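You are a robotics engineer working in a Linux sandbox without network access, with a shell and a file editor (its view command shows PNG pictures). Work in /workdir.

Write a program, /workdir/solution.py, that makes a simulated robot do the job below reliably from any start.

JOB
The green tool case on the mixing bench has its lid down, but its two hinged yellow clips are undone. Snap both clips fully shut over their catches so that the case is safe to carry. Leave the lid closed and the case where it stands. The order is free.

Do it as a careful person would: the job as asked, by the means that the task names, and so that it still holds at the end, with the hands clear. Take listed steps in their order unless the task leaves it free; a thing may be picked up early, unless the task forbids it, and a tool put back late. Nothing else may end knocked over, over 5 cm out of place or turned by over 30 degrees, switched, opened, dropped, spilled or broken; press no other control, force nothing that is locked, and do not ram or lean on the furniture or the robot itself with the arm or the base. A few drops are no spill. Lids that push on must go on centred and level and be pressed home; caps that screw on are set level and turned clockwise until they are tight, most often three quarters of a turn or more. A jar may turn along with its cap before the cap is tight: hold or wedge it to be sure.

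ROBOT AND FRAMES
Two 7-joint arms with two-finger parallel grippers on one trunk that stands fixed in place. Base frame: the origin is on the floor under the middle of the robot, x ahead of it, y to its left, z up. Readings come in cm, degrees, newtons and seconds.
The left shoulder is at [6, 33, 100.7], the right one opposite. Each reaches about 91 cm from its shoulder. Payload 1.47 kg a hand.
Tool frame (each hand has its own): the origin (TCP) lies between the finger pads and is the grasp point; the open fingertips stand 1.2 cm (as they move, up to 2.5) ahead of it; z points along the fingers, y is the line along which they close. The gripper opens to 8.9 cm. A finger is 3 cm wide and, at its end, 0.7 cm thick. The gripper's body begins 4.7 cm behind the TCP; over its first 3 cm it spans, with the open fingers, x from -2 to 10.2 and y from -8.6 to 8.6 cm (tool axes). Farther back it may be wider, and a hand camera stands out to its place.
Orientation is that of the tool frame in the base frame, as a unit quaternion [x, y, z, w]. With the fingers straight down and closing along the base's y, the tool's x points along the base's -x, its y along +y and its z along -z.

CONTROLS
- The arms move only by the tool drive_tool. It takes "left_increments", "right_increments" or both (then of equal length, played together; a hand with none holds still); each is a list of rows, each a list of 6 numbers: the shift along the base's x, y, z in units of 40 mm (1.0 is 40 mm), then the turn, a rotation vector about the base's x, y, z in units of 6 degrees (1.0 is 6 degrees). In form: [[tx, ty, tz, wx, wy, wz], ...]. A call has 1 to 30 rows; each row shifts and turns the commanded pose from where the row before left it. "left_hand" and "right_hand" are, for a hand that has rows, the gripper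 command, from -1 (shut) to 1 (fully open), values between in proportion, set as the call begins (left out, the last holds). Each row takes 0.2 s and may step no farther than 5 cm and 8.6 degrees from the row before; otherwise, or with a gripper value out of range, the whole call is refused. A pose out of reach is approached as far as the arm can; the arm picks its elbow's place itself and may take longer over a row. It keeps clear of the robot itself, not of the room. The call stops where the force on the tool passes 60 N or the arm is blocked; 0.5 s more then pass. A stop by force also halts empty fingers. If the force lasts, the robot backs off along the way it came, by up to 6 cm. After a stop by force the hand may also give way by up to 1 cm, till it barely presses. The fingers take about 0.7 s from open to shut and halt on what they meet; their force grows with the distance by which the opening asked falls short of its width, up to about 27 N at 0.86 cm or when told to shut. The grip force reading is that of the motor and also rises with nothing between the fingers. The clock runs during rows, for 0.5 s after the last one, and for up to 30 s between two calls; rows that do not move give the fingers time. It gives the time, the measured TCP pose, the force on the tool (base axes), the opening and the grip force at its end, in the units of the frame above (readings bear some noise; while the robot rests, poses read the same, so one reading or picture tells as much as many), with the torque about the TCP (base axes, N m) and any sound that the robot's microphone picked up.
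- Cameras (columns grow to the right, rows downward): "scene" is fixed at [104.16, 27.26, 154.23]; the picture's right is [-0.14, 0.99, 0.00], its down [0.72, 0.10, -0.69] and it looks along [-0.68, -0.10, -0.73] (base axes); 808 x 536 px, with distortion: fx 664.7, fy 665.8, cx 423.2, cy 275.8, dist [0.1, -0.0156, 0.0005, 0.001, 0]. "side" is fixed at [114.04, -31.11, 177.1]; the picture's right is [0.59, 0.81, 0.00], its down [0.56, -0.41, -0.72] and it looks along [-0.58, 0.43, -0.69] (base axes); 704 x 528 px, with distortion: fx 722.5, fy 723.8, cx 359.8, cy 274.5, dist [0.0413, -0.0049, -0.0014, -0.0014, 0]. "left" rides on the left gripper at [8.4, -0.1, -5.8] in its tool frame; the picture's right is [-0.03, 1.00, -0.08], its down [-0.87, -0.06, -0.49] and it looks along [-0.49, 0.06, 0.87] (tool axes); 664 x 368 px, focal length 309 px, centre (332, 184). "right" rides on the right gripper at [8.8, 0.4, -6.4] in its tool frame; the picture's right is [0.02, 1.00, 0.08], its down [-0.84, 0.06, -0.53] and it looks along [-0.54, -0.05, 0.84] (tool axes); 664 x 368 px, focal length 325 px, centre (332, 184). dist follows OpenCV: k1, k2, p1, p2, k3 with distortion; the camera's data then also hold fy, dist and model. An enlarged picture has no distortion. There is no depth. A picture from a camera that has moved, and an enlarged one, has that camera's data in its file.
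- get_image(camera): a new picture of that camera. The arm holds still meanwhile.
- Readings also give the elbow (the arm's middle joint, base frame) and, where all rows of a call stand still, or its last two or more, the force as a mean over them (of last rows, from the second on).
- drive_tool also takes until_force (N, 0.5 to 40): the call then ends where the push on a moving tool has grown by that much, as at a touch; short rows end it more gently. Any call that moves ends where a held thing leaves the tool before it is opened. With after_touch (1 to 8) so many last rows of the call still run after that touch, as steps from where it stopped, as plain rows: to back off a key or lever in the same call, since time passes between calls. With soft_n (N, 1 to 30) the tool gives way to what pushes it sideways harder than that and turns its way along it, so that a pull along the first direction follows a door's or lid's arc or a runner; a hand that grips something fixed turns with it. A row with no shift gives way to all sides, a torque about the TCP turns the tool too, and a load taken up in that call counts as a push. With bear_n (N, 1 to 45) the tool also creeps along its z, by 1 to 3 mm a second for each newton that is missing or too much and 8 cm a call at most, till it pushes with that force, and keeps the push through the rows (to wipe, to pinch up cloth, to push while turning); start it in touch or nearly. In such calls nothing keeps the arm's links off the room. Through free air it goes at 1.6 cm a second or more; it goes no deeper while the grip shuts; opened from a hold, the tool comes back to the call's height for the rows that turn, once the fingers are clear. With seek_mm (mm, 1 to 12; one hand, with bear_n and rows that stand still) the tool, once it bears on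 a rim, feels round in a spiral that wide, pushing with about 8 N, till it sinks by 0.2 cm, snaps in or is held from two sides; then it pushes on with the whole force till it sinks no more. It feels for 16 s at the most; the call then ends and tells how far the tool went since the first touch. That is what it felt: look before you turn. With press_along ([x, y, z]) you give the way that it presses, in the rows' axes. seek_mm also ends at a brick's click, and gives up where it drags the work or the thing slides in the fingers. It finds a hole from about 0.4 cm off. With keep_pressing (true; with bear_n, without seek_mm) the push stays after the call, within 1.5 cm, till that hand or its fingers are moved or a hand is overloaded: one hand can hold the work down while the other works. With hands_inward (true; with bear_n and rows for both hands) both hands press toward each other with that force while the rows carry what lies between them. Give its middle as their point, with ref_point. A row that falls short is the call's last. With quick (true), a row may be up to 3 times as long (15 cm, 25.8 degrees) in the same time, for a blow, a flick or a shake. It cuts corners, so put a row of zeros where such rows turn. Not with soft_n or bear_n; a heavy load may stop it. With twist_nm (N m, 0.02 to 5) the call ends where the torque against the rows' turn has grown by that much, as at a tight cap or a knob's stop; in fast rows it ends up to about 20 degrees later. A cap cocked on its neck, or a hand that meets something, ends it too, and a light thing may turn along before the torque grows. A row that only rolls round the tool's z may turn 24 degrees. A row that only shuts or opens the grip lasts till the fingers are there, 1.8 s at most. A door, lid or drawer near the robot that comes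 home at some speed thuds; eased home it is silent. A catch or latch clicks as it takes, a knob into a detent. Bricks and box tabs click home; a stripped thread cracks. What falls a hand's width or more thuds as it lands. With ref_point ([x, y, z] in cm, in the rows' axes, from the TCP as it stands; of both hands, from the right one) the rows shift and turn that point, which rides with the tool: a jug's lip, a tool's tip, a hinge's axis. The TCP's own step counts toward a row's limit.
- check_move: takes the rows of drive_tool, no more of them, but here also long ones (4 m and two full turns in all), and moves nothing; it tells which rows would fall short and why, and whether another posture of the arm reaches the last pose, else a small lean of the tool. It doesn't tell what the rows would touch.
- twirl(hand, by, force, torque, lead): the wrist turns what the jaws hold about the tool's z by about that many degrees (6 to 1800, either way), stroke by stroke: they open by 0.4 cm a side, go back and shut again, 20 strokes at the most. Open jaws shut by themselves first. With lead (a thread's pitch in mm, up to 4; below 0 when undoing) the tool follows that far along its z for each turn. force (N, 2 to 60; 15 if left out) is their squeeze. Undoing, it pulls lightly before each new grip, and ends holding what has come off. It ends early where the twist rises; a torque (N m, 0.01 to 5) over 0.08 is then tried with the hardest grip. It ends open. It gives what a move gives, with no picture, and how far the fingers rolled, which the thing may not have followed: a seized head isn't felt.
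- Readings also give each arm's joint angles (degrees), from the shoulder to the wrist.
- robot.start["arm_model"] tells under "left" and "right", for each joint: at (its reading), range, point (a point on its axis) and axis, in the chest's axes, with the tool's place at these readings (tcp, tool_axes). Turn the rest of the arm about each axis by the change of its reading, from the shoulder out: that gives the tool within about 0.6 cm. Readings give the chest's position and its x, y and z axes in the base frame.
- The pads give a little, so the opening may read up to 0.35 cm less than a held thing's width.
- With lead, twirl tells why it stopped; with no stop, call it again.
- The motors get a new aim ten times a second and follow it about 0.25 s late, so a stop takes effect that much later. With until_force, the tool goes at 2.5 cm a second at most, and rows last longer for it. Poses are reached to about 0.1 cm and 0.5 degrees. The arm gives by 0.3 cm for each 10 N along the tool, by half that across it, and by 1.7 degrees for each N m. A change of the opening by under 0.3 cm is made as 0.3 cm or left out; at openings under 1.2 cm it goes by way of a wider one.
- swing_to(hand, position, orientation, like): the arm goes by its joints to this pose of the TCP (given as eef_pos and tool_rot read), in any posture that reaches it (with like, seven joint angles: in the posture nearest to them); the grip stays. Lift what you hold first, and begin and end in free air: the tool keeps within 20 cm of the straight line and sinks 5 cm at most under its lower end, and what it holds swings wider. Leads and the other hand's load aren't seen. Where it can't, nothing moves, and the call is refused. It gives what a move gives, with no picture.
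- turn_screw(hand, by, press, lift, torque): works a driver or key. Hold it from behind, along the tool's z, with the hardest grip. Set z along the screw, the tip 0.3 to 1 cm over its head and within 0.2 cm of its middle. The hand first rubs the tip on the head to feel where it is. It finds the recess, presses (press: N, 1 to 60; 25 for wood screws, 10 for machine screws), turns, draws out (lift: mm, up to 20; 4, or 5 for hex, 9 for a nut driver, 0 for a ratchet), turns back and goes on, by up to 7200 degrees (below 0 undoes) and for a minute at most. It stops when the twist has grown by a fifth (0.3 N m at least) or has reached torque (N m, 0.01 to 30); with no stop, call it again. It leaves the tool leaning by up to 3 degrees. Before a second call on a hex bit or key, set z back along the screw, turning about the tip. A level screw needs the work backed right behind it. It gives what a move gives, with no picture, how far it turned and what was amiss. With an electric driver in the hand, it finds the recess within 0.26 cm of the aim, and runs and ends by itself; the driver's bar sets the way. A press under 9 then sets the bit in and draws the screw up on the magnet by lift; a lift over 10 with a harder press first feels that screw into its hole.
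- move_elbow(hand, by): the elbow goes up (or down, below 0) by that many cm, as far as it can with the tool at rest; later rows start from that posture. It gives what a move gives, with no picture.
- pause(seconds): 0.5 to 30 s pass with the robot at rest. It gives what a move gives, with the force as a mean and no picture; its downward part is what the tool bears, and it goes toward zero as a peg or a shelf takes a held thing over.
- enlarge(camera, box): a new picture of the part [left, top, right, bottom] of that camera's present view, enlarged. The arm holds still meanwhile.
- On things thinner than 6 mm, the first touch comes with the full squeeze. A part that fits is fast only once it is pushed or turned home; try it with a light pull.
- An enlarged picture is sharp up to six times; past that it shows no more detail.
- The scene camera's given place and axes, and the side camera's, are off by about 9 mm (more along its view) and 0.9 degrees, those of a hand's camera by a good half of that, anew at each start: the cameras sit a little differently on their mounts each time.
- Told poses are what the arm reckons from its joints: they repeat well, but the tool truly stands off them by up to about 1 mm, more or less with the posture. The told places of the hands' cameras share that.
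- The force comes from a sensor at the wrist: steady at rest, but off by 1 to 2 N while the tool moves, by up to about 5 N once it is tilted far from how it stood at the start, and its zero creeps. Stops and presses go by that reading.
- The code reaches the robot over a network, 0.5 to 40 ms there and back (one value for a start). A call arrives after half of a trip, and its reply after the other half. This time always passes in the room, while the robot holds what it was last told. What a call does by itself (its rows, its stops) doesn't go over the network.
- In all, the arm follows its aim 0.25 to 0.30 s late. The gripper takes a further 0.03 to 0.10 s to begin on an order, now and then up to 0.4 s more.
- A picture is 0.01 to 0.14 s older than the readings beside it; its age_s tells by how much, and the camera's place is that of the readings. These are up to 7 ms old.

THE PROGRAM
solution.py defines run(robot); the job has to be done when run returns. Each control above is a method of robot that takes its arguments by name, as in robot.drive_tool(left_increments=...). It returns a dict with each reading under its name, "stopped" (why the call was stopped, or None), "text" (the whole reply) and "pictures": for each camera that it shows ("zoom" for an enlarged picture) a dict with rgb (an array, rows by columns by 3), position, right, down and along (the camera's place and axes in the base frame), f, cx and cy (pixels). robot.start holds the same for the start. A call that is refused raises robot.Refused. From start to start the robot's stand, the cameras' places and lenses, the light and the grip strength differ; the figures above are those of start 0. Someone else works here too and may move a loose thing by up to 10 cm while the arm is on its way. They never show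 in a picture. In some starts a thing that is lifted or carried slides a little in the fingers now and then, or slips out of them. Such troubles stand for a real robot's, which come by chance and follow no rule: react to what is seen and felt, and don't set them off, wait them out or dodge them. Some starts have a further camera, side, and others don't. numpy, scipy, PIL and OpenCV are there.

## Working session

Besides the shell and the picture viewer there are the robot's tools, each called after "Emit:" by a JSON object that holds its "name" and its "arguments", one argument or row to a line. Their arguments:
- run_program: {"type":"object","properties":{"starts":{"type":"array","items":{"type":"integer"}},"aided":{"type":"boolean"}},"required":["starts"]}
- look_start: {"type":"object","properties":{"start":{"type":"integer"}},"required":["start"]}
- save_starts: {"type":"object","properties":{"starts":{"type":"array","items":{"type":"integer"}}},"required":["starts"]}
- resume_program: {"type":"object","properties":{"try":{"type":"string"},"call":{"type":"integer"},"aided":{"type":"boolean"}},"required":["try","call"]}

Start 0 reads:
clock: 0.0
left_eef_pos: [37.56, 37.91, 112.23]
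left_tool_rot: [0.0, 1.0, 0.0, 0.0]
left_wrist_force: [0.0, 0.0, 0.0]
left_moment: [0.0, 0.0, 0.0]
left_width: 8.89
left_gripper_force: 0.1
left_joint angles: [-61.0, -38.6, 33.3, 117.8, 20.2, 95.6, 148.2]
left_elbow: [1.31, 18.6, 126.3]
right_eef_pos: [39.06, -3.13, 109.4]
right_tool_rot: [0.001, 1.0, 0.001, 0.0]
right_wrist_force: [0.0, 0.0, 0.0]
right_moment: [0.0, 0.0, 0.0]
right_width: 8.89
right_gripper_force: 0.1
right_joint angles: [147.7, -54.2, -63.1, 98.7, -48.7, 105.8, -98.6]
right_elbow: [27.39, -41.0, 119.82]
chest position: [0.01, 0.0, 100.7]
chest axes: [[1.0, -0.0002, 0.0], [0.0002, 1.0, 0.0], [0.0, 0.0, 1.0]]
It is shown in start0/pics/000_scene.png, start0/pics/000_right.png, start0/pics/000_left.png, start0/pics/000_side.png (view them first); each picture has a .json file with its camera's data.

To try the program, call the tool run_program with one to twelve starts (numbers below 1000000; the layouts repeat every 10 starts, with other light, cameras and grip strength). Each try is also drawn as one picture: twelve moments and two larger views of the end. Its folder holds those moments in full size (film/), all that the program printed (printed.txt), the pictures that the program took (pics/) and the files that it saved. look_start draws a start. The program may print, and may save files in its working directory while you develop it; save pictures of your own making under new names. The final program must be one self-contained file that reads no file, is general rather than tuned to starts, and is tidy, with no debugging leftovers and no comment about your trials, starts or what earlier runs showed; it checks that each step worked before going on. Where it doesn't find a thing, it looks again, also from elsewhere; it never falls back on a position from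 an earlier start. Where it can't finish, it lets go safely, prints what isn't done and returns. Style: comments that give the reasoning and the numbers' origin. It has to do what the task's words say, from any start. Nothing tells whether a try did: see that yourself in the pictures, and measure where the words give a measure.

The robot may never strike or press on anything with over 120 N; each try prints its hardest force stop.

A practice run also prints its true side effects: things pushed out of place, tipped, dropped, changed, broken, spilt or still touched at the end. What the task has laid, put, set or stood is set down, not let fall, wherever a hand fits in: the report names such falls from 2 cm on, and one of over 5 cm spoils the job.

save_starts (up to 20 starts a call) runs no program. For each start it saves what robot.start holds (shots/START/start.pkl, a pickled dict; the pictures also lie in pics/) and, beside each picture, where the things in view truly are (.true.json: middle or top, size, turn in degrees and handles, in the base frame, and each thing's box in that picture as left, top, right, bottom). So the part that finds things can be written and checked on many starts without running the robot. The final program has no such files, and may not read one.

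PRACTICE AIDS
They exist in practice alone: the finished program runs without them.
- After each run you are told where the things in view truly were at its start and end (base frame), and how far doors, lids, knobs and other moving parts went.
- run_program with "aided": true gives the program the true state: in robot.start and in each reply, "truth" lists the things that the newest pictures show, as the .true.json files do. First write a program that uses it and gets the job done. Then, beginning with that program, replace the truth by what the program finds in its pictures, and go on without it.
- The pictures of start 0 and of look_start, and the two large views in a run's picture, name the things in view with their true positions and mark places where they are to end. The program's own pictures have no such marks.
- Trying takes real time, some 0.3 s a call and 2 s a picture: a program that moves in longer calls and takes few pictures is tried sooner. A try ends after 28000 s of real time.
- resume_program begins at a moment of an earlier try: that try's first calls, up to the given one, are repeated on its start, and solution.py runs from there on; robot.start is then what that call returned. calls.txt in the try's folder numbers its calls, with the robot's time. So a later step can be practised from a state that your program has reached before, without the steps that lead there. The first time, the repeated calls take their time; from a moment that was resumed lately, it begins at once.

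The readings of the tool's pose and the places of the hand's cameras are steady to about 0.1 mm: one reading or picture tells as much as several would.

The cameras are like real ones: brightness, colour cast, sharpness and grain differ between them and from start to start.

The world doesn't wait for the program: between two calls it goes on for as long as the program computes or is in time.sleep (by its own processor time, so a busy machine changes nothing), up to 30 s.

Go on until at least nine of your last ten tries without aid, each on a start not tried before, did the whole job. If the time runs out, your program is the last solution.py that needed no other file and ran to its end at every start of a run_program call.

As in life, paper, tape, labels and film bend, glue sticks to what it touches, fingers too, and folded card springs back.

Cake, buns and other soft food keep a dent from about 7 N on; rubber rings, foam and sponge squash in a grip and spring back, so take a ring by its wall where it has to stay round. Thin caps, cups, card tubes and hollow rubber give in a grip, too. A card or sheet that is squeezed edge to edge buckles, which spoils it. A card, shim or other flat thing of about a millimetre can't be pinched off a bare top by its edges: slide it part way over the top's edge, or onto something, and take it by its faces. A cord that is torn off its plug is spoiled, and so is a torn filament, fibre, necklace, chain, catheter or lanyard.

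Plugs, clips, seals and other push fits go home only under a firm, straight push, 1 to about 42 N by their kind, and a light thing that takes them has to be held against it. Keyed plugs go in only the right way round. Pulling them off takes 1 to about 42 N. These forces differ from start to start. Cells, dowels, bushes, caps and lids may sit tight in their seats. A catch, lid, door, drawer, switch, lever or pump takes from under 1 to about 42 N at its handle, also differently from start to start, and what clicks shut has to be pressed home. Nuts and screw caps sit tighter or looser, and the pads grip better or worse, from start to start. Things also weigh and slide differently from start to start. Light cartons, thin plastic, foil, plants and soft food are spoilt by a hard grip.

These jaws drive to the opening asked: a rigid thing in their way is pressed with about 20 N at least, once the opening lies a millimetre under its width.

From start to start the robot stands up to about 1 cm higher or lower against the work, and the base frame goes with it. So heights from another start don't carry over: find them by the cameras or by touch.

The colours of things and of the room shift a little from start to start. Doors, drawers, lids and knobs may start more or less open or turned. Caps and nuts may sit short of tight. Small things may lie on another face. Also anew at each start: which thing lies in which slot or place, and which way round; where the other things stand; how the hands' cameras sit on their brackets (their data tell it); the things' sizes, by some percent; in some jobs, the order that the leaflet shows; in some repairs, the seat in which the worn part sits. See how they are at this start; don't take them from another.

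```bash
cd /workdir; ls -laR . | head -50; cat start0/pics/*.json
```

```text
.:
total 16
drwxr-xr-x  4 agent agent 4096 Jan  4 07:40 .
drwxr-xr-x 22 root  root  4096 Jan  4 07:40 ..
drwxr-xr-x  2 agent agent 4096 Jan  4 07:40 pics
drwxr-xr-x  3 agent agent 4096 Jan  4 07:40 start0

./pics:
total 8
drwxr-xr-x 2 agent agent 4096 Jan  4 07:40 .
drwxr-xr-x 4 agent agent 4096 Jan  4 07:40 ..

./start0:
total 12
drwxr-xr-x 3 agent agent 4096 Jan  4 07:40 .
drwxr-xr-x 4 agent agent 4096 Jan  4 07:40 ..
drwxr-xr-x 2 agent agent 4096 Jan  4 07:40 pics

./start0/pics:
total 1840
drwxr-xr-x 2 agent agent   4096 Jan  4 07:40 .
drwxr-xr-x 3 agent agent   4096 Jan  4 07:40 ..
-rw-r--r-- 1 agent agent    195 Jan  1  1970 000_left.json
-rw-r--r-- 1 agent agent 282546 Jan  1  1970 000_left.png
-rw-r--r-- 1 agent agent    195 Jan  1  1970 000_right.json
-rw-r--r-- 1 agent agent 409828 Jan  1  1970 000_right.png
-rw-r--r-- 1 agent agent    270 Jan  1  1970 000_scene.json
-rw-r--r-- 1 agent agent 657111 Jan  1  1970 000_scene.png
-rw-r--r-- 1 agent agent    273 Jan  1  1970 000_side.json
-rw-r--r-- 1 agent agent 500973 Jan  1  1970 000_side.png
{"position": [29.24, 37.84, 117.94], "right": [0.0256, 0.9963, 0.0824], "down": [0.8709, -0.0626, 0.4874], "along": [0.4907, 0.0593, -0.8693], "f": 309.4, "cx": 332.0, "cy": 184.0, "age_s": 0.13}{"position": [30.22, -2.8, 115.69], "right": [-0.0202, 0.997, -0.0744], "down": [0.8431, 0.057, 0.5347], "along": [0.5374, -0.0519, -0.8417], "f": 325.0, "cx": 332.0, "cy": 184.0, "age_s": 0.106}{"position": [104.16, 27.26, 154.23], "right": [-0.1389, 0.9903, 0.0], "down": [0.721, 0.1012, -0.6855], "along": [-0.6789, -0.0952, -0.7281], "f": 664.7, "cx": 423.2, "cy": 275.8, "fy": 665.8, "dist": [0.1, -0.0156, 0.0005, 0.001, 0], "model": "radial", "age_s": 0.108}{"position":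 [114.04, -31.11, 177.1], "right": [0.593, 0.8052, 0.0], "down": [0.5556, -0.4092, -0.7238], "along": [-0.5828, 0.4292, -0.69], "f": 722.5, "cx": 359.8, "cy": 274.5, "fy": 723.8, "dist": [0.0413, -0.0049, -0.0014, -0.0014, 0], "model": "radial", "age_s": 0.104}
```

View /workdir/start0/pics/000_scene.png

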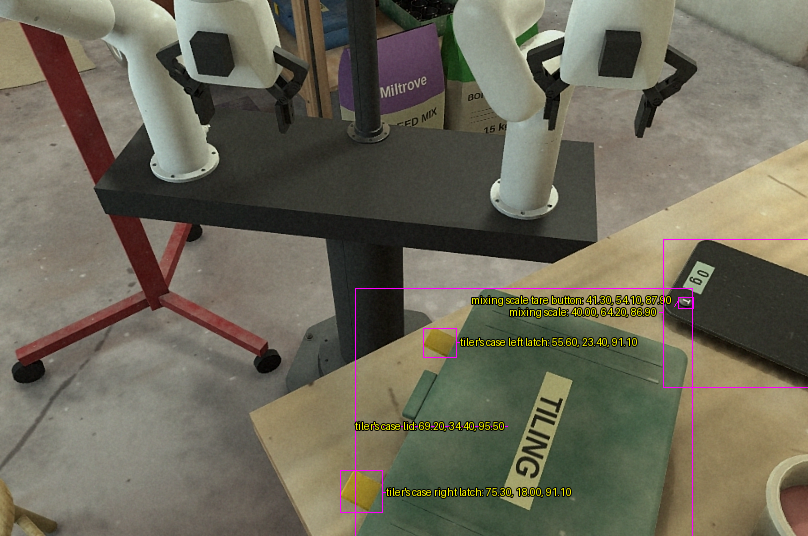

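View /workdir/start0/pics/000_right.png

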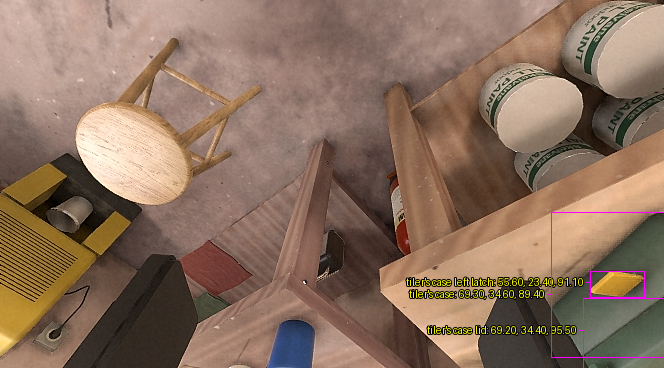

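View /workdir/start0/pics/000_left.png

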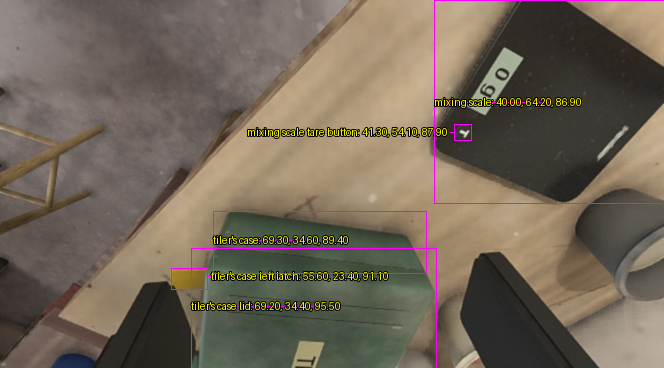

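View /workdir/start0/pics/000_side.png

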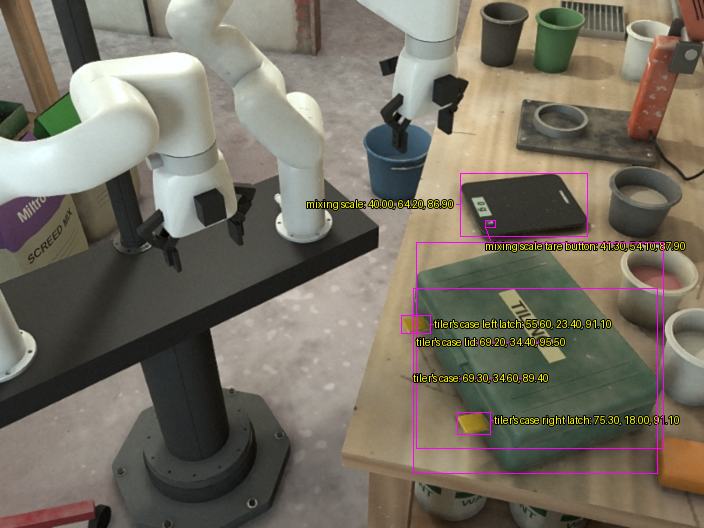

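Emit:
{"name": "save_starts", "arguments": {
  "starts": [0,1,2,3,4,5,6,7,8,9,10,11,12,13,14,15,16,17,18,19]
}}

```text
shots/0: start.pkl, pics/000_scene.true.json, pics/000_right.true.json, pics/000_left.true.json, pics/000_side.true.json
shots/1: start.pkl, pics/000_scene.true.json, pics/000_right.true.json, pics/000_left.true.json, pics/000_side.true.json
shots/2: start.pkl, pics/000_scene.true.json, pics/000_right.true.json, pics/000_left.true.json, pics/000_side.true.json
shots/3: start.pkl, pics/000_scene.true.json, pics/000_right.true.json, pics/000_left.true.json, pics/000_side.true.json
shots/4: start.pkl, pics/000_scene.true.json, pics/000_right.true.json, pics/000_left.true.json, pics/000_side.true.json
shots/5: start.pkl, pics/000_scene.true.json, pics/000_right.true.json, pics/000_left.true.json, pics/000_side.true.json
shots/6: start.pkl, pics/000_scene.true.json, pics/000_right.true.json, pics/000_left.true.json, pics/000_side.true.json
shots/7: start.pkl, pics/000_scene.true.json, pics/000_right.true.json, pics/000_left.true.json, pics/000_side.true.json
shots/8: start.pkl, pics/000_scene.true.json, pics/000_right.true.json, pics/000_left.true.json, pics/000_side.true.json
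shots/9: start.pkl, pics/000_scene.true.json, pics/000_right.true.json, pics/000_left.true.json, pics/000_side.true.json
shots/10: start.pkl, pics/000_scene.true.json, pics/000_right.true.json, pics/000_left.true.json, pics/000_side.true.json
shots/11: start.pkl, pics/000_scene.true.json, pics/000_right.true.json, pics/000_left.true.json, pics/000_side.true.json
shots/12: start.pkl, pics/000_scene.true.json, pics/000_right.true.json, pics/000_left.true.json, pics/000_side.true.json
shots/13: start.pkl, pics/000_scene.true.json, pics/000_right.true.json, pics/000_left.true.json, pics/000_side.true.json
shots/14: start.pkl, pics/000_scene.true.json, pics/000_right.true.json, pics/000_left.true.json, pics/000_side.true.json
shots/15: start.pkl, pics/000_scene.true.json, pics/000_right.true.json, pics/000_left.true.json, pics/000_side.true.json
shots/16: start.pkl, pics/000_scene.true.json, pics/000_right.true.json, pics/000_left.true.json, pics/000_side.true.json
shots/17: start.pkl, pics/000_scene.true.json, pics/000_right.true.json, pics/000_left.true.json, pics/000_side.true.json
shots/18: start.pkl, pics/000_scene.true.json, pics/000_right.true.json, pics/000_left.true.json, pics/000_side.true.json
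shots/19: start.pkl, pics/000_scene.true.json, pics/000_right.true.json, pics/000_left.true.json, pics/000_side.true.json
```

```bash
cd /workdir; ls shots/0 shots/0/pics; cat shots/0/pics/000_side.true.json; python3 -c "
import pickle
s=pickle.load(open('shots/0/start.pkl','rb'))
for k,v in s.items():
    if k=='pictures':
        for c,p in v.items(): print(c,{a:(b if a!='rgb' else b.shape) for a,b in p.items()})
    else: print(k,v)
"; nproc; python3 -c "import cv2,scipy,numpy;print(cv2.__version__,scipy.__version__,numpy.__version__)"
```

```text
shots/0:
pics
start.pkl

shots/0/pics:
000_left.json
000_left.png
000_left.true.json
000_right.json
000_right.png
000_right.true.json
000_scene.json
000_scene.png
000_scene.true.json
000_side.json
000_side.png
000_side.true.json
{"time_s": 0.0, "things": [{"name": "tiler's case left latch", "centre": [55.6, 23.4, 91.1], "handles": [[55.2, 21.8, 91.2]], "moves": "turns", "axis": [0.96, -0.26, 0.0], "pivot": [56.1, 25.1, 90.8], "now": 80.0, "shut_open": [0.0, 80.0], "box": [401, 315, 430, 333]}, {"name": "tiler's case right latch", "centre": [75.3, 18.0, 91.1], "handles": [[74.9, 16.4, 91.2]], "moves": "turns", "axis": [0.96, -0.26, 0.0], "pivot": [75.8, 19.7, 90.8], "now": 80.0, "shut_open": [0.0, 80.0], "box": [457, 412, 490, 434]}, {"name": "mixing scale tare button", "centre": [41.3, 54.1, 87.9], "handles": [[41.3, 54.1, 88.1]], "moves": "slides", "axis": [0.0, 0.0, -1.0], "now": -0.0, "shut_open": [0.0, 0.2], "box": [485, 220, 495, 227]}, {"name": "tiler's case lid", "centre": [69.2, 34.4, 95.5], "handles": [[65.8, 22.0, 95.2]], "moves": "turns", "axis": [-0.96, 0.26, 0.0], "pivot": [72.5, 46.2, 92.9], "now": -0.0, "shut_open": [0.0, 105.0], "box": [416, 242, 663, 448]}, {"name": "mixing scale", "centre": [40.0, 64.2, 86.9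], "size": [17.0, 22.0, 1.8], "yaw": -25.0, "tilt": 0, "foot_top_z": [86.0, 87.8], "box": [460, 173, 587, 236]}, {"name": "tiler's case", "centre": [69.3, 34.6, 89.4], "size": [34.0, 24.0, 6.8], "yaw": -15.0, "tilt": 0, "foot_top_z": [86.0, 92.8], "box": [413, 288, 657, 473]}]}stopped None
text clock: 0.0
left_eef_pos: [37.56, 37.91, 112.23]
left_tool_rot: [0.0, 1.0, 0.0, 0.0]
left_wrist_force: [0.0, 0.0, 0.0]
left_moment: [0.0, 0.0, 0.0]
left_width: 8.89
left_gripper_force: 0.1
left_joint angles: [-61.0, -38.6, 33.3, 117.8, 20.2, 95.6, 148.2]
left_elbow: [1.31, 18.6, 126.3]
right_eef_pos: [39.06, -3.13, 109.4]
right_tool_rot: [0.001, 1.0, 0.001, 0.0]
right_wrist_force: [0.0, 0.0, 0.0]
right_moment: [0.0, 0.0, 0.0]
right_width: 8.89
right_gripper_force: 0.1
right_joint angles: [147.7, -54.2, -63.1, 98.7, -48.7, 105.8, -98.6]
right_elbow: [27.39, -41.0, 119.82]
chest position: [0.01, 0.0, 100.7]
chest axes: [[1.0, -0.0002, 0.0], [0.0002, 1.0, 0.0], [0.0, 0.0, 1.0]]
clock 0.0
left_eef_pos [37.56, 37.91, 112.23]
left_tool_rot [0.0, 1.0, 0.0, 0.0]
left_wrist_force [0.0, 0.0, 0.0]
left_moment [0.0, 0.0, 0.0]
left_width 8.89
left_gripper_force 0.1
left_joint angles [-61.0, -38.6, 33.3, 117.8, 20.2, 95.6, 148.2]
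left_elbow [1.31, 18.6, 126.3]
right_eef_pos [39.06, -3.13, 109.4]
right_tool_rot [0.001, 1.0, 0.001, 0.0]
right_wrist_force [0.0, 0.0, 0.0]
right_moment [0.0, 0.0, 0.0]
right_width 8.89
right_gripper_force 0.1
right_joint angles [147.7, -54.2, -63.1, 98.7, -48.7, 105.8, -98.6]
right_elbow [27.39, -41.0, 119.82]
chest position [0.01, 0.0, 100.7]
chest axes [[1.0, -0.0002, 0.0], [0.0002, 1.0, 0.0], [0.0, 0.0, 1.0]]
scene {'position': array([104.16,  27.26, 154.23]), 'right': array([-0.1389,  0.9903,  0.    ]), 'down': array([ 0.721 ,  0.1012, -0.6855]), 'along': array([-0.6789, -0.0952, -0.7281]), 'f': 664.7, 'cx': 423.2, 'cy': 275.8, 'fy': 665.8, 'dist': array([ 0.1   , -0.0156,  0.0005,  0.001 ,  0.    ]), 'model': 'radial', 'age_s': 0.108, 'rgb': (536, 808, 3)}
right {'position': array([ 30.22,  -2.8 , 115.69]), 'right': array([-0.0202,  0.997 , -0.0744]), 'down': array([0.8431, 0.057 , 0.5347]), 'along': array([ 0.5374, -0.0519, -0.8417]), 'f': 325.0, 'cx': 332.0, 'cy': 184.0, 'age_s': 0.106, 'rgb': (368, 664, 3)}
left {'position': array([ 29.24,  37.84, 117.94]), 'right': array([0.0256, 0.9963, 0.0824]), 'down': array([ 0.8709, -0.0626,  0.4874]), 'along': array([ 0.4907,  0.0593, -0.8693]), 'f': 309.4, 'cx': 332.0, 'cy': 184.0, 'age_s': 0.13, 'rgb': (368, 664, 3)}
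side {'position': array([114.04, -31.11, 177.1 ]), 'right': array([0.593 , 0.8052, 0.    ]), 'down': array([ 0.5556, -0.4092, -0.7238]), 'along': array([-0.5828,  0.4292, -0.69  ]), 'f': 722.5, 'cx': 359.8, 'cy': 274.5, 'fy': 723.8, 'dist': array([ 0.0413, -0.0049, -0.0014, -0.0014,  0.    ]), 'model': 'radial', 'age_s': 0.104, 'rgb': (528, 704, 3)}
arm_model {'left': {'at': [-60.98, -38.63, 33.26, 117.8, 20.17, 95.59, 148.2], 'range': [[-175.0, 175.0], [-116.0, 118.0], [-175.0, 175.0], [-3.0, 181.0], [-175.0, 175.0], [-95.0, 178.0], [-175.0, 175.0]], 'point': [[6.0, 33.0, 0.0], [6.0, 33.0, 0.0], [-2.87, 17.0, 22.89], [1.31, 18.61, 25.63], [31.08, 33.93, 36.21], [31.08, 33.93, 36.21], [37.54, 37.93, 26.51]], 'axis': [[0.0, 0.0, -1.0], [-0.8744, 0.4852, 0.0], [0.3029, 0.5459, -0.7812], [-0.5234, 0.7803, 0.3424], [-0.8458, -0.5245, -0.0976], [-0.5269, 0.8499, -0.0008], [-0.0005, 0.0006, 1.0]], 'slides': [False, False, False, False, False, False, False], 'tcp': [37.55, 37.92, 11.53], 'tool_axes': [[-1.0, 0.0001, -0.0005], [0.0001, 1.0, -0.0006], [0.0005, -0.0006, -1.0]]}, 'right': {'at': [147.73, -54.19, -63.08, 98.73, -48.7, 105.82, -98.62], 'range': [[-175.0, 175.0], [-116.0, 118.0], [-175.0, 175.0], [-3.0, 181.0], [-175.0, 175.0], [-95.0, 178.0], [-175.0, 175.0]], 'point': [[6.0, -33.0, 0.0], [6.0, -33.0, 0.0], [26.09, -45.69, 17.14], [27.41, -40.99, 19.07], [37.93, -10.69, 33.38], [37.93, -10.69, 33.38], [39.07, -3.16, 23.69]], 'axis': [[0.0, 0.0, 1.0], [-0.5339, -0.8455, 0.0], [0.6857, -0.433, 0.5851], [-0.6829, -0.1043, 0.7231], [0.145, 0.9507, 0.2741], [-0.9886, 0.1505, 0.0009], [-0.0006, 0.0017, -1.0]], 'slides': [False, False, False, False, False, False, False], 'tcp': [39.06, -3.13, 8.71], 'tool_axes': [[-1.0, 0.0007, 0.0006], [0.0007, 1.0, 0.0017], [-0.0006, 0.0017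, -1.0]]}}
2
4.12.0 1.16.1 2.3.5
```

```bash
cd /workdir; mkdir -p dev; cat > dev/summ.py <<'E'
import pickle,json,glob,sys,numpy as np
from PIL import Image
for s in range(20):
    st=pickle.load(open(f'shots/{s}/start.pkl','rb'))
    T={}
    for f in glob.glob(f'shots/{s}/pics/*.true.json'):
        for t in json.load(open(f))['things']: T[t['name']]=t
    print(s,list(st['pictures']),st['left_eef_pos'],st['right_eef_pos'],st['pictures']['scene']['position'], st['chest position'])
    for n,t in sorted(T.items()):
        if 'case' in n: print('   ',n,{k:v for k,v in t.items() if k not in('name','box','moves')})
        else: print('   ',n,t['centre'])
for cam in ['scene','side','left','right']:
  for h in range(2):
    W=Image.new('RGB',(4*500,3*340))
    for i in range(10):
        st=pickle.load(open(f'shots/{i+10*h}/start.pkl','rb'))
        if cam in st['pictures']:
            im=Image.fromarray(st['pictures'][cam]['rgb']); im.thumbnail((500,340)); W.paste(im,(i%4*500,i//4*340))
    W.save(f'dev/m_{cam}{h}.png')
E
python3 dev/summ.py
```

```text
0 ['scene', 'right', 'left', 'side'] [37.56, 37.91, 112.23] [39.06, -3.13, 109.4] [104.16  27.26 154.23] [0.01, 0.0, 100.7]
    mixing scale [40.0, 64.2, 86.9]
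    mixing scale tare button [41.3, 54.1, 87.9]
    tiler's case {'centre': [69.3, 34.6, 89.4], 'size': [34.0, 24.0, 6.8], 'yaw': -15.0, 'tilt': 0, 'foot_top_z': [86.0, 92.8]}
    tiler's case left latch {'centre': [55.6, 23.4, 91.1], 'handles': [[55.2, 21.8, 91.2]], 'axis': [0.96, -0.26, 0.0], 'pivot': [56.1, 25.1, 90.8], 'now': 80.0, 'shut_open': [0.0, 80.0]}
    tiler's case lid {'centre': [69.2, 34.4, 95.5], 'handles': [[65.8, 22.0, 95.2]], 'axis': [-0.96, 0.26, 0.0], 'pivot': [72.5, 46.2, 92.9], 'now': -0.0, 'shut_open': [0.0, 105.0]}
    tiler's case right latch {'centre': [75.3, 18.0, 91.1], 'handles': [[74.9, 16.4, 91.2]], 'axis': [0.96, -0.26, 0.0], 'pivot': [75.8, 19.7, 90.8], 'now': 80.0, 'shut_open': [0.0, 80.0]}
1 ['scene', 'right', 'left', 'side'] [36.52, 14.05, 112.52] [34.98, -17.62, 118.79] [ 94.42   9.74 154.22] [0.01, 0.0, 100.69]
    mixing scale [64.3, 19.4, 87.9]
    mixing scale tare button [60.8, 9.8, 88.9]
    tiler's case left latch {'centre': [66.3, -0.2, 92.1], 'handles': [[65.2, 1.0, 92.2]], 'axis': [-0.74, -0.67, 0.0], 'pivot': [67.5, -1.5, 91.8], 'now': 80.0, 'shut_open': [0.0, 80.0]}
    tiler's case lid {'centre': [68.3, -17.5, 96.4], 'handles': [[59.7, -8.0, 96.2]], 'axis': [0.74, 0.67, 0.0], 'pivot': [76.6, -26.6, 93.8], 'now': -0.0, 'shut_open': [0.0, 105.0]}
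    tiler's case right latch {'centre': [51.3, -13.9, 92.1], 'handles': [[50.2, -12.7, 92.2]], 'axis': [-0.74, -0.67, 0.0], 'pivot': [52.4, -15.2, 91.8], 'now': 80.0, 'shut_open': [0.0, 80.0]}
2 ['scene', 'right', 'left', 'side'] [31.83, -3.66, 113.63] [36.29, -47.69, 113.14] [ -3.9  -90.28 140.66] [0.01, 0.01, 100.69]
    mixing scale [57.6, -32.2, 86.0]
    mixing scale tare button [48.1, -36.0, 87.0]
    paint pot [46.6, -78.3, 90.6]
    primer pot [58.9, -70.1, 90.1]
    tiler's case {'centre': [35.9, -60.5, 88.5], 'size': [34.0, 24.0, 6.8], 'yaw': -134.0, 'tilt': 0, 'foot_top_z': [85.1, 91.9]}
    tiler's case left latch {'centre': [32.5, -43.2, 90.2], 'handles': [[31.3, -42.1, 90.3]], 'axis': [-0.69, -0.73, 0.0], 'pivot': [33.8, -44.4, 89.9], 'now': 80.0, 'shut_open': [0.0, 80.0]}
    tiler's case lid {'centre': [35.7, -60.3, 94.6], 'handles': [[26.5, -51.5, 94.3]], 'axis': [0.69, 0.73, 0.0], 'pivot': [44.7, -68.8, 92.0], 'now': -0.0, 'shut_open': [0.0, 105.0]}
    tiler's case right latch {'centre': [18.4, -58.0, 90.2], 'handles': [[17.3, -56.9, 90.3]], 'axis': [-0.69, -0.73, 0.0], 'pivot': [19.7, -59.2, 89.9], 'now': 80.0, 'shut_open': [0.0, 80.0]}
3 ['scene', 'right', 'left', 'side'] [38.02, 9.41, 116.5] [31.69, -22.95, 117.14] [ 88.73  -3.74 160.02] [-0.01, -0.01, 100.69]
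    mixing scale [70.2, 17.9, 86.7]
    mixing scale tare button [61.7, 12.3, 87.7]
    tiler's case left latch {'centre': [59.7, -2.3, 90.9], 'handles': [[58.1, -2.3, 91.0]], 'axis': [0.0, -1.0, 0.0], 'pivot': [61.5, -2.3, 90.6], 'now': 80.0, 'shut_open': [0.0, 80.0]}
    tiler's case right latch {'centre': [59.8, -22.7, 90.9], 'handles': [[58.2, -22.7, 91.0]], 'axis': [0.0, -1.0, 0.0], 'pivot': [61.6, -22.7, 90.6], 'now': 80.0, 'shut_open': [0.0, 80.0]}
4 ['scene', 'right', 'left', 'side'] [35.99, 15.44, 112.11] [35.23, -17.24, 116.03] [ 99.58 -19.2  191.67] [0.0, -0.01, 100.68]
    mixing scale [53.5, 39.4, 87.5]
    mixing scale tare button [45.8, 32.6, 88.5]
    tiler's case {'centre': [68.2, -0.1, 90.0], 'size': [34.0, 24.0, 6.8], 'yaw': -71.0, 'tilt': 0, 'foot_top_z': [86.6, 93.4]}
    tiler's case left latch {'centre': [51.3, 4.8, 91.7], 'handles': [[49.8, 4.2, 91.8]], 'axis': [0.33, -0.94, 0.0], 'pivot': [53.0, 5.3, 91.4], 'now': 80.0, 'shut_open': [0.0, 80.0]}
    tiler's case lid {'centre': [68.0, -0.2, 96.1], 'handles': [[56.0, -4.4, 95.8]], 'axis': [-0.33, 0.94, 0.0], 'pivot': [79.7, 3.9, 93.5], 'now': -0.0, 'shut_open': [0.0, 105.0]}
    tiler's case right latch {'centre': [58.1, -14.5, 91.7], 'handles': [[56.6, -15.0, 91.8]], 'axis': [0.33, -0.94, 0.0], 'pivot': [59.7, -13.9, 91.4], 'now': 80.0, 'shut_open': [0.0, 80.0]}
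5 ['scene', 'right', 'left', 'side'] [49.23, 26.93, 106.92] [37.03, -12.66, 109.53] [116.96 -51.92 173.3 ] [0.0, 0.0, 100.7]
    mixing scale [52.0, 37.8, 86.4]
    mixing scale tare button [42.2, 34.8, 87.4]
    plaster pot [74.5, 47.6, 90.0]
    tiler's case {'centre': [80.4, 9.9, 88.9], 'size': [34.0, 24.0, 6.8], 'yaw': -54.0, 'tilt': 0, 'foot_top_z': [85.5, 92.3]}
    tiler's case left latch {'centre': [62.8, 9.7, 90.6], 'handles': [[61.5, 8.8, 90.7]], 'axis': [0.59, -0.81, 0.0], 'pivot': [64.2, 10.8, 90.3], 'now': 80.0, 'shut_open': [0.0, 80.0]}
    tiler's case lid {'centre': [80.2, 9.8, 94.9], 'handles': [[69.9, 2.3, 94.7]], 'axis': [-0.59, 0.81, 0.0], 'pivot': [90.2, 17.0, 92.3], 'now': -0.0, 'shut_open': [0.0, 105.0]}
    tiler's case right latch {'centre': [74.8, -6.8, 90.6], 'handles': [[73.5, -7.7, 90.7]], 'axis': [0.59, -0.81, 0.0], 'pivot': [76.2, -5.7, 90.3], 'now': 80.0, 'shut_open': [0.0, 80.0]}
6 ['scene', 'right', 'left', 'side'] [31.86, 3.04, 117.94] [36.66, -28.25, 112.13] [ 76.95 -50.78 151.77] [-0.0, -0.01, 100.7]
    tiler's case {'centre': [70.6, -15.8, 89.0], 'size': [34.0, 24.0, 6.8], 'yaw': -84.0, 'tilt': 0, 'foot_top_z': [85.6, 92.4]}
    tiler's case left latch {'centre': [55.3, -7.1, 90.8], 'handles': [[53.7, -7.3, 90.8]], 'axis': [0.1, -0.99, 0.0], 'pivot': [57.0, -6.9, 90.4], 'now': 80.0, 'shut_open': [0.0, 80.0]}
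    tiler's case lid {'centre': [70.4, -15.8, 95.1], 'handles': [[57.7, -17.1, 94.8]], 'axis': [-0.1, 0.99, 0.0], 'pivot': [82.7, -14.5, 92.5], 'now': -0.0, 'shut_open': [0.0, 105.0]}
    tiler's case right latch {'centre': [57.4, -27.4, 90.8], 'handles': [[55.8, -27.6, 90.8]], 'axis': [0.1, -0.99, 0.0], 'pivot': [59.1, -27.2, 90.4], 'now': 80.0, 'shut_open': [0.0, 80.0]}
7 ['scene', 'right', 'left', 'side'] [38.55, 6.72, 112.14] [46.77, -40.58, 106.83] [ 69.94 -52.64 159.94] [0.01, -0.01, 100.71]
    mixing scale [62.4, 32.6, 85.9]
    mixing scale tare button [60.1, 22.6, 87.0]
    mug [59.2, -60.9, 79.8]
    tiler's case {'centre': [68.9, -7.3, 88.4], 'size': [34.0, 24.0, 6.8], 'yaw': -40.0, 'tilt': 0, 'foot_top_z': [85.0, 91.8]}
    tiler's case left latch {'centre': [51.9, -11.7, 90.2], 'handles': [[50.8, -13.0, 90.2]], 'axis': [0.76, -0.65, 0.0], 'pivot': [53.0, -10.4, 89.8], 'now': 80.0, 'shut_open': [0.0, 80.0]}
    tiler's case lid {'centre': [68.8, -7.5, 94.5], 'handles': [[60.5, -17.3, 94.2]], 'axis': [-0.76, 0.65, 0.0], 'pivot': [76.7, 1.9, 91.9], 'now': -0.0, 'shut_open': [0.0, 105.0]}
    tiler's case right latch {'centre': [67.4, -24.9, 90.2], 'handles': [[66.4, -26.1, 90.2]], 'axis': [0.76, -0.65, 0.0], 'pivot': [68.6, -23.5, 89.8], 'now': 80.0, 'shut_open': [0.0, 80.0]}
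8 ['scene', 'right', 'left', 'side'] [37.21, 12.06, 113.62] [36.53, -28.44, 108.44] [ 81.6  -22.88 155.5 ] [0.01, 0.01, 100.7]
    mixing scale [57.5, 35.7, 86.8]
    mixing scale tare button [47.7, 32.6, 87.9]
    tiler's case {'centre': [65.3, -5.3, 89.3], 'size': [34.0, 24.0, 6.8], 'yaw': -76.0, 'tilt': 0, 'foot_top_z': [85.9, 92.7]}
    tiler's case left latch {'centre': [48.8, 1.1, 91.1], 'handles': [[47.3, 0.7, 91.1]], 'axis': [0.24, -0.97, 0.0], 'pivot': [50.6, 1.5, 90.7], 'now': 80.0, 'shut_open': [0.0, 80.0]}
    tiler's case lid {'centre': [65.1, -5.4, 95.4], 'handles': [[52.6, -8.5, 95.1]], 'axis': [-0.24, 0.97, 0.0], 'pivot': [77.0, -2.4, 92.8], 'now': -0.0, 'shut_open': [0.0, 105.0]}
    tiler's case right latch {'centre': [53.8, -18.7, 91.1], 'handles': [[52.2, -19.1, 91.1]], 'axis': [0.24, -0.97, 0.0], 'pivot': [55.5, -18.3, 90.7], 'now': 80.0, 'shut_open': [0.0, 80.0]}
9 ['scene', 'right', 'left', 'side'] [39.15, -1.06, 113.93] [40.99, -43.25, 115.68] [-11.38 -59.2  144.84] [0.0, 0.02, 100.7]
    mixing scale [69.3, -15.2, 86.1]
    mixing scale tare button [60.0, -19.4, 87.1]
    paint pot [62.9, -66.4, 90.7]
    primer pot [75.0, -51.7, 90.2]
    tiler's case {'centre': [50.4, -43.8, 88.6], 'size': [34.0, 24.0, 6.8], 'yaw': -118.0, 'tilt': 0, 'foot_top_z': [85.2, 92.0]}
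    tiler's case left latch {'centre': [42.5, -28.0, 90.3], 'handles': [[41.1, -27.3, 90.4]], 'axis': [-0.47, -0.88, 0.0], 'pivot': [44.1, -28.9, 90.0], 'now': 80.0, 'shut_open': [0.0, 80.0]}
    tiler's case lid {'centre': [50.3, -43.7, 94.6], 'handles': [[38.9, -37.7, 94.4]], 'axis': [0.47, 0.88, 0.0], 'pivot': [61.1, -49.4, 92.0], 'now': -0.0, 'shut_open': [0.0, 105.0]}
    tiler's case right latch {'centre': [33.0, -46.1, 90.3], 'handles': [[31.5, -45.3, 90.4]], 'axis': [-0.47, -0.88, 0.0], 'pivot': [34.5, -46.9, 90.0], 'now': 80.0, 'shut_open': [0.0, 80.0]}
10 ['scene', 'right', 'left', 'side'] [35.16, 30.0, 111.04] [51.95, -2.7, 109.55] [ 96.27  21.5  161.44] [0.01, -0.0, 100.7]
    mixing scale [40.0, 64.2, 86.9]
    mixing scale tare button [41.3, 54.1, 87.9]
    tiler's case {'centre': [69.3, 34.6, 89.4], 'size': [34.0, 24.0, 6.8], 'yaw': -15.0, 'tilt': 0, 'foot_top_z': [86.0, 92.8]}
    tiler's case left latch {'centre': [55.6, 23.4, 91.1], 'handles': [[55.2, 21.8, 91.2]], 'axis': [0.96, -0.26, 0.0], 'pivot': [56.1, 25.1, 90.8], 'now': 80.0, 'shut_open': [0.0, 80.0]}
    tiler's case lid {'centre': [69.2, 34.4, 95.5], 'handles': [[65.8, 22.0, 95.2]], 'axis': [-0.96, 0.26, 0.0], 'pivot': [72.5, 46.2, 92.9], 'now': -0.0, 'shut_open': [0.0, 105.0]}
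    tiler's case right latch {'centre': [75.3, 18.0, 91.1], 'handles': [[74.9, 16.4, 91.2]], 'axis': [0.96, -0.26, 0.0], 'pivot': [75.8, 19.7, 90.8], 'now': 80.0, 'shut_open': [0.0, 80.0]}
11 ['scene', 'right', 'left', 'side'] [37.33, 11.81, 112.73] [34.26, -18.94, 117.55] [ 81.15  28.94 155.92] [0.01, -0.0, 100.69]
    mixing scale [64.3, 19.4, 87.9]
    mixing scale tare button [60.8, 9.8, 88.9]
    tiler's case {'centre': [68.5, -17.6, 90.4], 'size': [34.0, 24.0, 6.8], 'yaw': -138.0, 'tilt': 0, 'foot_top_z': [87.0, 93.8]}
    tiler's case left latch {'centre': [66.3, -0.2, 92.1], 'handles': [[65.2, 1.0, 92.2]], 'axis': [-0.74, -0.67, 0.0], 'pivot': [67.5, -1.5, 91.8], 'now': 80.0, 'shut_open': [0.0, 80.0]}
    tiler's case lid {'centre': [68.3, -17.5, 96.4], 'handles': [[59.7, -8.0, 96.2]], 'axis': [0.74, 0.67, 0.0], 'pivot': [76.6, -26.6, 93.8], 'now': -0.0, 'shut_open': [0.0, 105.0]}
    tiler's case right latch {'centre': [51.3, -13.9, 92.1], 'handles': [[50.2, -12.7, 92.2]], 'axis': [-0.74, -0.67, 0.0], 'pivot': [52.4, -15.2, 91.8], 'now': 80.0, 'shut_open': [0.0, 80.0]}
12 ['scene', 'right', 'left', 'side'] [31.94, -2.39, 117.06] [33.52, -40.29, 112.63] [ 14.17 -91.72 148.11] [-0.02, 0.02, 100.7]
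    mixing scale [57.6, -32.2, 86.0]
    mixing scale tare button [48.1, -36.0, 87.0]
    tiler's case {'centre': [35.9, -60.5, 88.5], 'size': [34.0, 24.0, 6.8], 'yaw': -134.0, 'tilt': 0, 'foot_top_z': [85.1, 91.9]}
    tiler's case left latch {'centre': [32.5, -43.2, 90.2], 'handles': [[31.3, -42.1, 90.3]], 'axis': [-0.69, -0.73, 0.0], 'pivot': [33.8, -44.4, 89.9], 'now': 80.0, 'shut_open': [0.0, 80.0]}
    tiler's case lid {'centre': [35.7, -60.3, 94.6], 'handles': [[26.5, -51.5, 94.3]], 'axis': [0.69, 0.73, 0.0], 'pivot': [44.7, -68.8, 92.0], 'now': -0.0, 'shut_open': [0.0, 105.0]}
    tiler's case right latch {'centre': [18.4, -58.0, 90.2], 'handles': [[17.3, -56.9, 90.3]], 'axis': [-0.69, -0.73, 0.0], 'pivot': [19.7, -59.2, 89.9], 'now': 80.0, 'shut_open': [0.0, 80.0]}
13 ['scene', 'right', 'left', 'side'] [38.19, 8.82, 118.17] [42.83, -26.07, 108.14] [ 86.41 -11.9  160.49] [0.01, 0.0, 100.68]
    mixing scale tare button [61.7, 12.3, 87.7]
    tiler's case {'centre': [74.1, -12.4, 89.2], 'size': [34.0, 24.0, 6.8], 'yaw': -90.0, 'tilt': 0, 'foot_top_z': [85.8, 92.6]}
    tiler's case left latch {'centre': [59.7, -2.3, 90.9], 'handles': [[58.1, -2.3, 91.0]], 'axis': [0.0, -1.0, 0.0], 'pivot': [61.5, -2.3, 90.6], 'now': 80.0, 'shut_open': [0.0, 80.0]}
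    tiler's case lid {'centre': [73.9, -12.4, 95.2], 'handles': [[61.1, -12.5, 95.0]], 'axis': [0.0, 1.0, 0.0], 'pivot': [86.2, -12.4, 92.7], 'now': -0.0, 'shut_open': [0.0, 105.0]}
    tiler's case right latch {'centre': [59.8, -22.7, 90.9], 'handles': [[58.2, -22.7, 91.0]], 'axis': [0.0, -1.0, 0.0], 'pivot': [61.6, -22.7, 90.6], 'now': 80.0, 'shut_open': [0.0, 80.0]}
14 ['scene', 'right', 'left', 'side'] [38.21, 8.64, 117.37] [35.96, -15.58, 117.75] [ 83.73 -40.01 146.14] [-0.0, 0.02, 100.7]
    mixing scale tare button [45.8, 32.6, 88.5]
    tiler's case {'centre': [68.2, -0.1, 90.0], 'size': [34.0, 24.0, 6.8], 'yaw': -71.0, 'tilt': 0, 'foot_top_z': [86.6, 93.4]}
    tiler's case left latch {'centre': [51.3, 4.8, 91.7], 'handles': [[49.8, 4.2, 91.8]], 'axis': [0.33, -0.94, 0.0], 'pivot': [53.0, 5.3, 91.4], 'now': 80.0, 'shut_open': [0.0, 80.0]}
    tiler's case lid {'centre': [68.0, -0.2, 96.1], 'handles': [[56.0, -4.4, 95.8]], 'axis': [-0.33, 0.94, 0.0], 'pivot': [79.7, 3.9, 93.5], 'now': -0.0, 'shut_open': [0.0, 105.0]}
    tiler's case right latch {'centre': [58.1, -14.5, 91.7], 'handles': [[56.6, -15.0, 91.8]], 'axis': [0.33, -0.94, 0.0], 'pivot': [59.7, -13.9, 91.4], 'now': 80.0, 'shut_open': [0.0, 80.0]}
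15 ['scene', 'right', 'left', 'side'] [36.04, 15.33, 109.29] [37.06, -12.68, 107.2] [ 98.37  13.29 158.69] [0.0, -0.0, 100.69]
    mixing scale [52.0, 37.8, 86.4]
    mixing scale tare button [42.2, 34.8, 87.4]
    tiler's case left latch {'centre': [62.8, 9.7, 90.6], 'handles': [[61.5, 8.8, 90.7]], 'axis': [0.59, -0.81, 0.0], 'pivot': [64.2, 10.8, 90.3], 'now': 80.0, 'shut_open': [0.0, 80.0]}
    tiler's case right latch {'centre': [74.8, -6.8, 90.6], 'handles': [[73.5, -7.7, 90.7]], 'axis': [0.59, -0.81, 0.0], 'pivot': [76.2, -5.7, 90.3], 'now': 80.0, 'shut_open': [0.0, 80.0]}
16 ['scene', 'right', 'left', 'side'] [38.41, 7.69, 110.88] [35.42, -29.79, 112.42] [ 87.85 -26.84 156.66] [-0.0, -0.02, 100.71]
    mixing scale [66.1, 19.8, 86.5]
    mixing scale tare button [57.2, 25.0, 87.5]
    tiler's case left latch {'centre': [55.3, -7.1, 90.8], 'handles': [[53.7, -7.3, 90.8]], 'axis': [0.1, -0.99, 0.0], 'pivot': [57.0, -6.9, 90.4], 'now': 80.0, 'shut_open': [0.0, 80.0]}
    tiler's case lid {'centre': [70.4, -15.8, 95.1], 'handles': [[57.7, -17.1, 94.8]], 'axis': [-0.1, 0.99, 0.0], 'pivot': [82.7, -14.5, 92.5], 'now': -0.0, 'shut_open': [0.0, 105.0]}
    tiler's case right latch {'centre': [57.4, -27.4, 90.8], 'handles': [[55.8, -27.6, 90.8]], 'axis': [0.1, -0.99, 0.0], 'pivot': [59.1, -27.2, 90.4], 'now': 80.0, 'shut_open': [0.0, 80.0]}
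17 ['scene', 'right', 'left', 'side'] [31.91, 2.41, 117.36] [35.1, -30.22, 115.13] [ 66.5  -53.66 159.39] [0.01, 0.01, 100.69]
    tiler's case left latch {'centre': [51.9, -11.7, 90.2], 'handles': [[50.8, -13.0, 90.2]], 'axis': [0.76, -0.65, 0.0], 'pivot': [53.0, -10.4, 89.8], 'now': 80.0, 'shut_open': [0.0, 80.0]}
    tiler's case lid {'centre': [68.8, -7.5, 94.5], 'handles': [[60.5, -17.3, 94.2]], 'axis': [-0.76, 0.65, 0.0], 'pivot': [76.7, 1.9, 91.9], 'now': -0.0, 'shut_open': [0.0, 105.0]}
    tiler's case right latch {'centre': [67.4, -24.9, 90.2], 'handles': [[66.4, -26.1, 90.2]], 'axis': [0.76, -0.65, 0.0], 'pivot': [68.6, -23.5, 89.8], 'now': 80.0, 'shut_open': [0.0, 80.0]}
18 ['scene', 'right', 'left', 'side'] [38.22, 8.62, 108.99] [31.05, -23.86, 115.85] [ -3.29 -37.97 148.6 ] [-0.01, -0.01, 100.71]
    mixing scale [57.5, 35.7, 86.8]
    mixing scale tare button [47.7, 32.6, 87.9]
    tiler's case {'centre': [65.3, -5.3, 89.3], 'size': [34.0, 24.0, 6.8], 'yaw': -76.0, 'tilt': 0, 'foot_top_z': [85.9, 92.7]}
    tiler's case left latch {'centre': [48.8, 1.1, 91.1], 'handles': [[47.3, 0.7, 91.1]], 'axis': [0.24, -0.97, 0.0], 'pivot': [50.6, 1.5, 90.7], 'now': 80.0, 'shut_open': [0.0, 80.0]}
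    tiler's case lid {'centre': [65.1, -5.4, 95.4], 'handles': [[52.6, -8.5, 95.1]], 'axis': [-0.24, 0.97, 0.0], 'pivot': [77.0, -2.4, 92.8], 'now': -0.0, 'shut_open': [0.0, 105.0]}
    tiler's case right latch {'centre': [53.8, -18.7, 91.1], 'handles': [[52.2, -19.1, 91.1]], 'axis': [0.24, -0.97, 0.0], 'pivot': [55.5, -18.3, 90.7], 'now': 80.0, 'shut_open': [0.0, 80.0]}
19 ['scene', 'right', 'left', 'side'] [31.84, -3.47, 117.53] [35.51, -50.33, 110.19] [ 75.04 -19.72 159.59] [0.01, -0.0, 100.71]
    mixing scale tare button [60.0, -19.4, 87.1]
    orange sponge [57.2, -77.1, 87.2]
    paint pot [62.9, -66.4, 90.7]
    primer pot [75.0, -51.7, 90.2]
    tiler's case {'centre': [50.4, -43.8, 88.6], 'size': [34.0, 24.0, 6.8], 'yaw': -118.0, 'tilt': 0, 'foot_top_z': [85.2, 92.0]}
    tiler's case left latch {'centre': [42.5, -28.0, 90.3], 'handles': [[41.1, -27.3, 90.4]], 'axis': [-0.47, -0.88, 0.0], 'pivot': [44.1, -28.9, 90.0], 'now': 80.0, 'shut_open': [0.0, 80.0]}
    tiler's case lid {'centre': [50.3, -43.7, 94.6], 'handles': [[38.9, -37.7, 94.4]], 'axis': [0.47, 0.88, 0.0], 'pivot': [61.1, -49.4, 92.0], 'now': -0.0, 'shut_open': [0.0, 105.0]}
    tiler's case right latch {'centre': [33.0, -46.1, 90.3], 'handles': [[31.5, -45.3, 90.4]], 'axis': [-0.47, -0.88, 0.0], 'pivot': [34.5, -46.9, 90.0], 'now': 80.0, 'shut_open': [0.0, 80.0]}
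```

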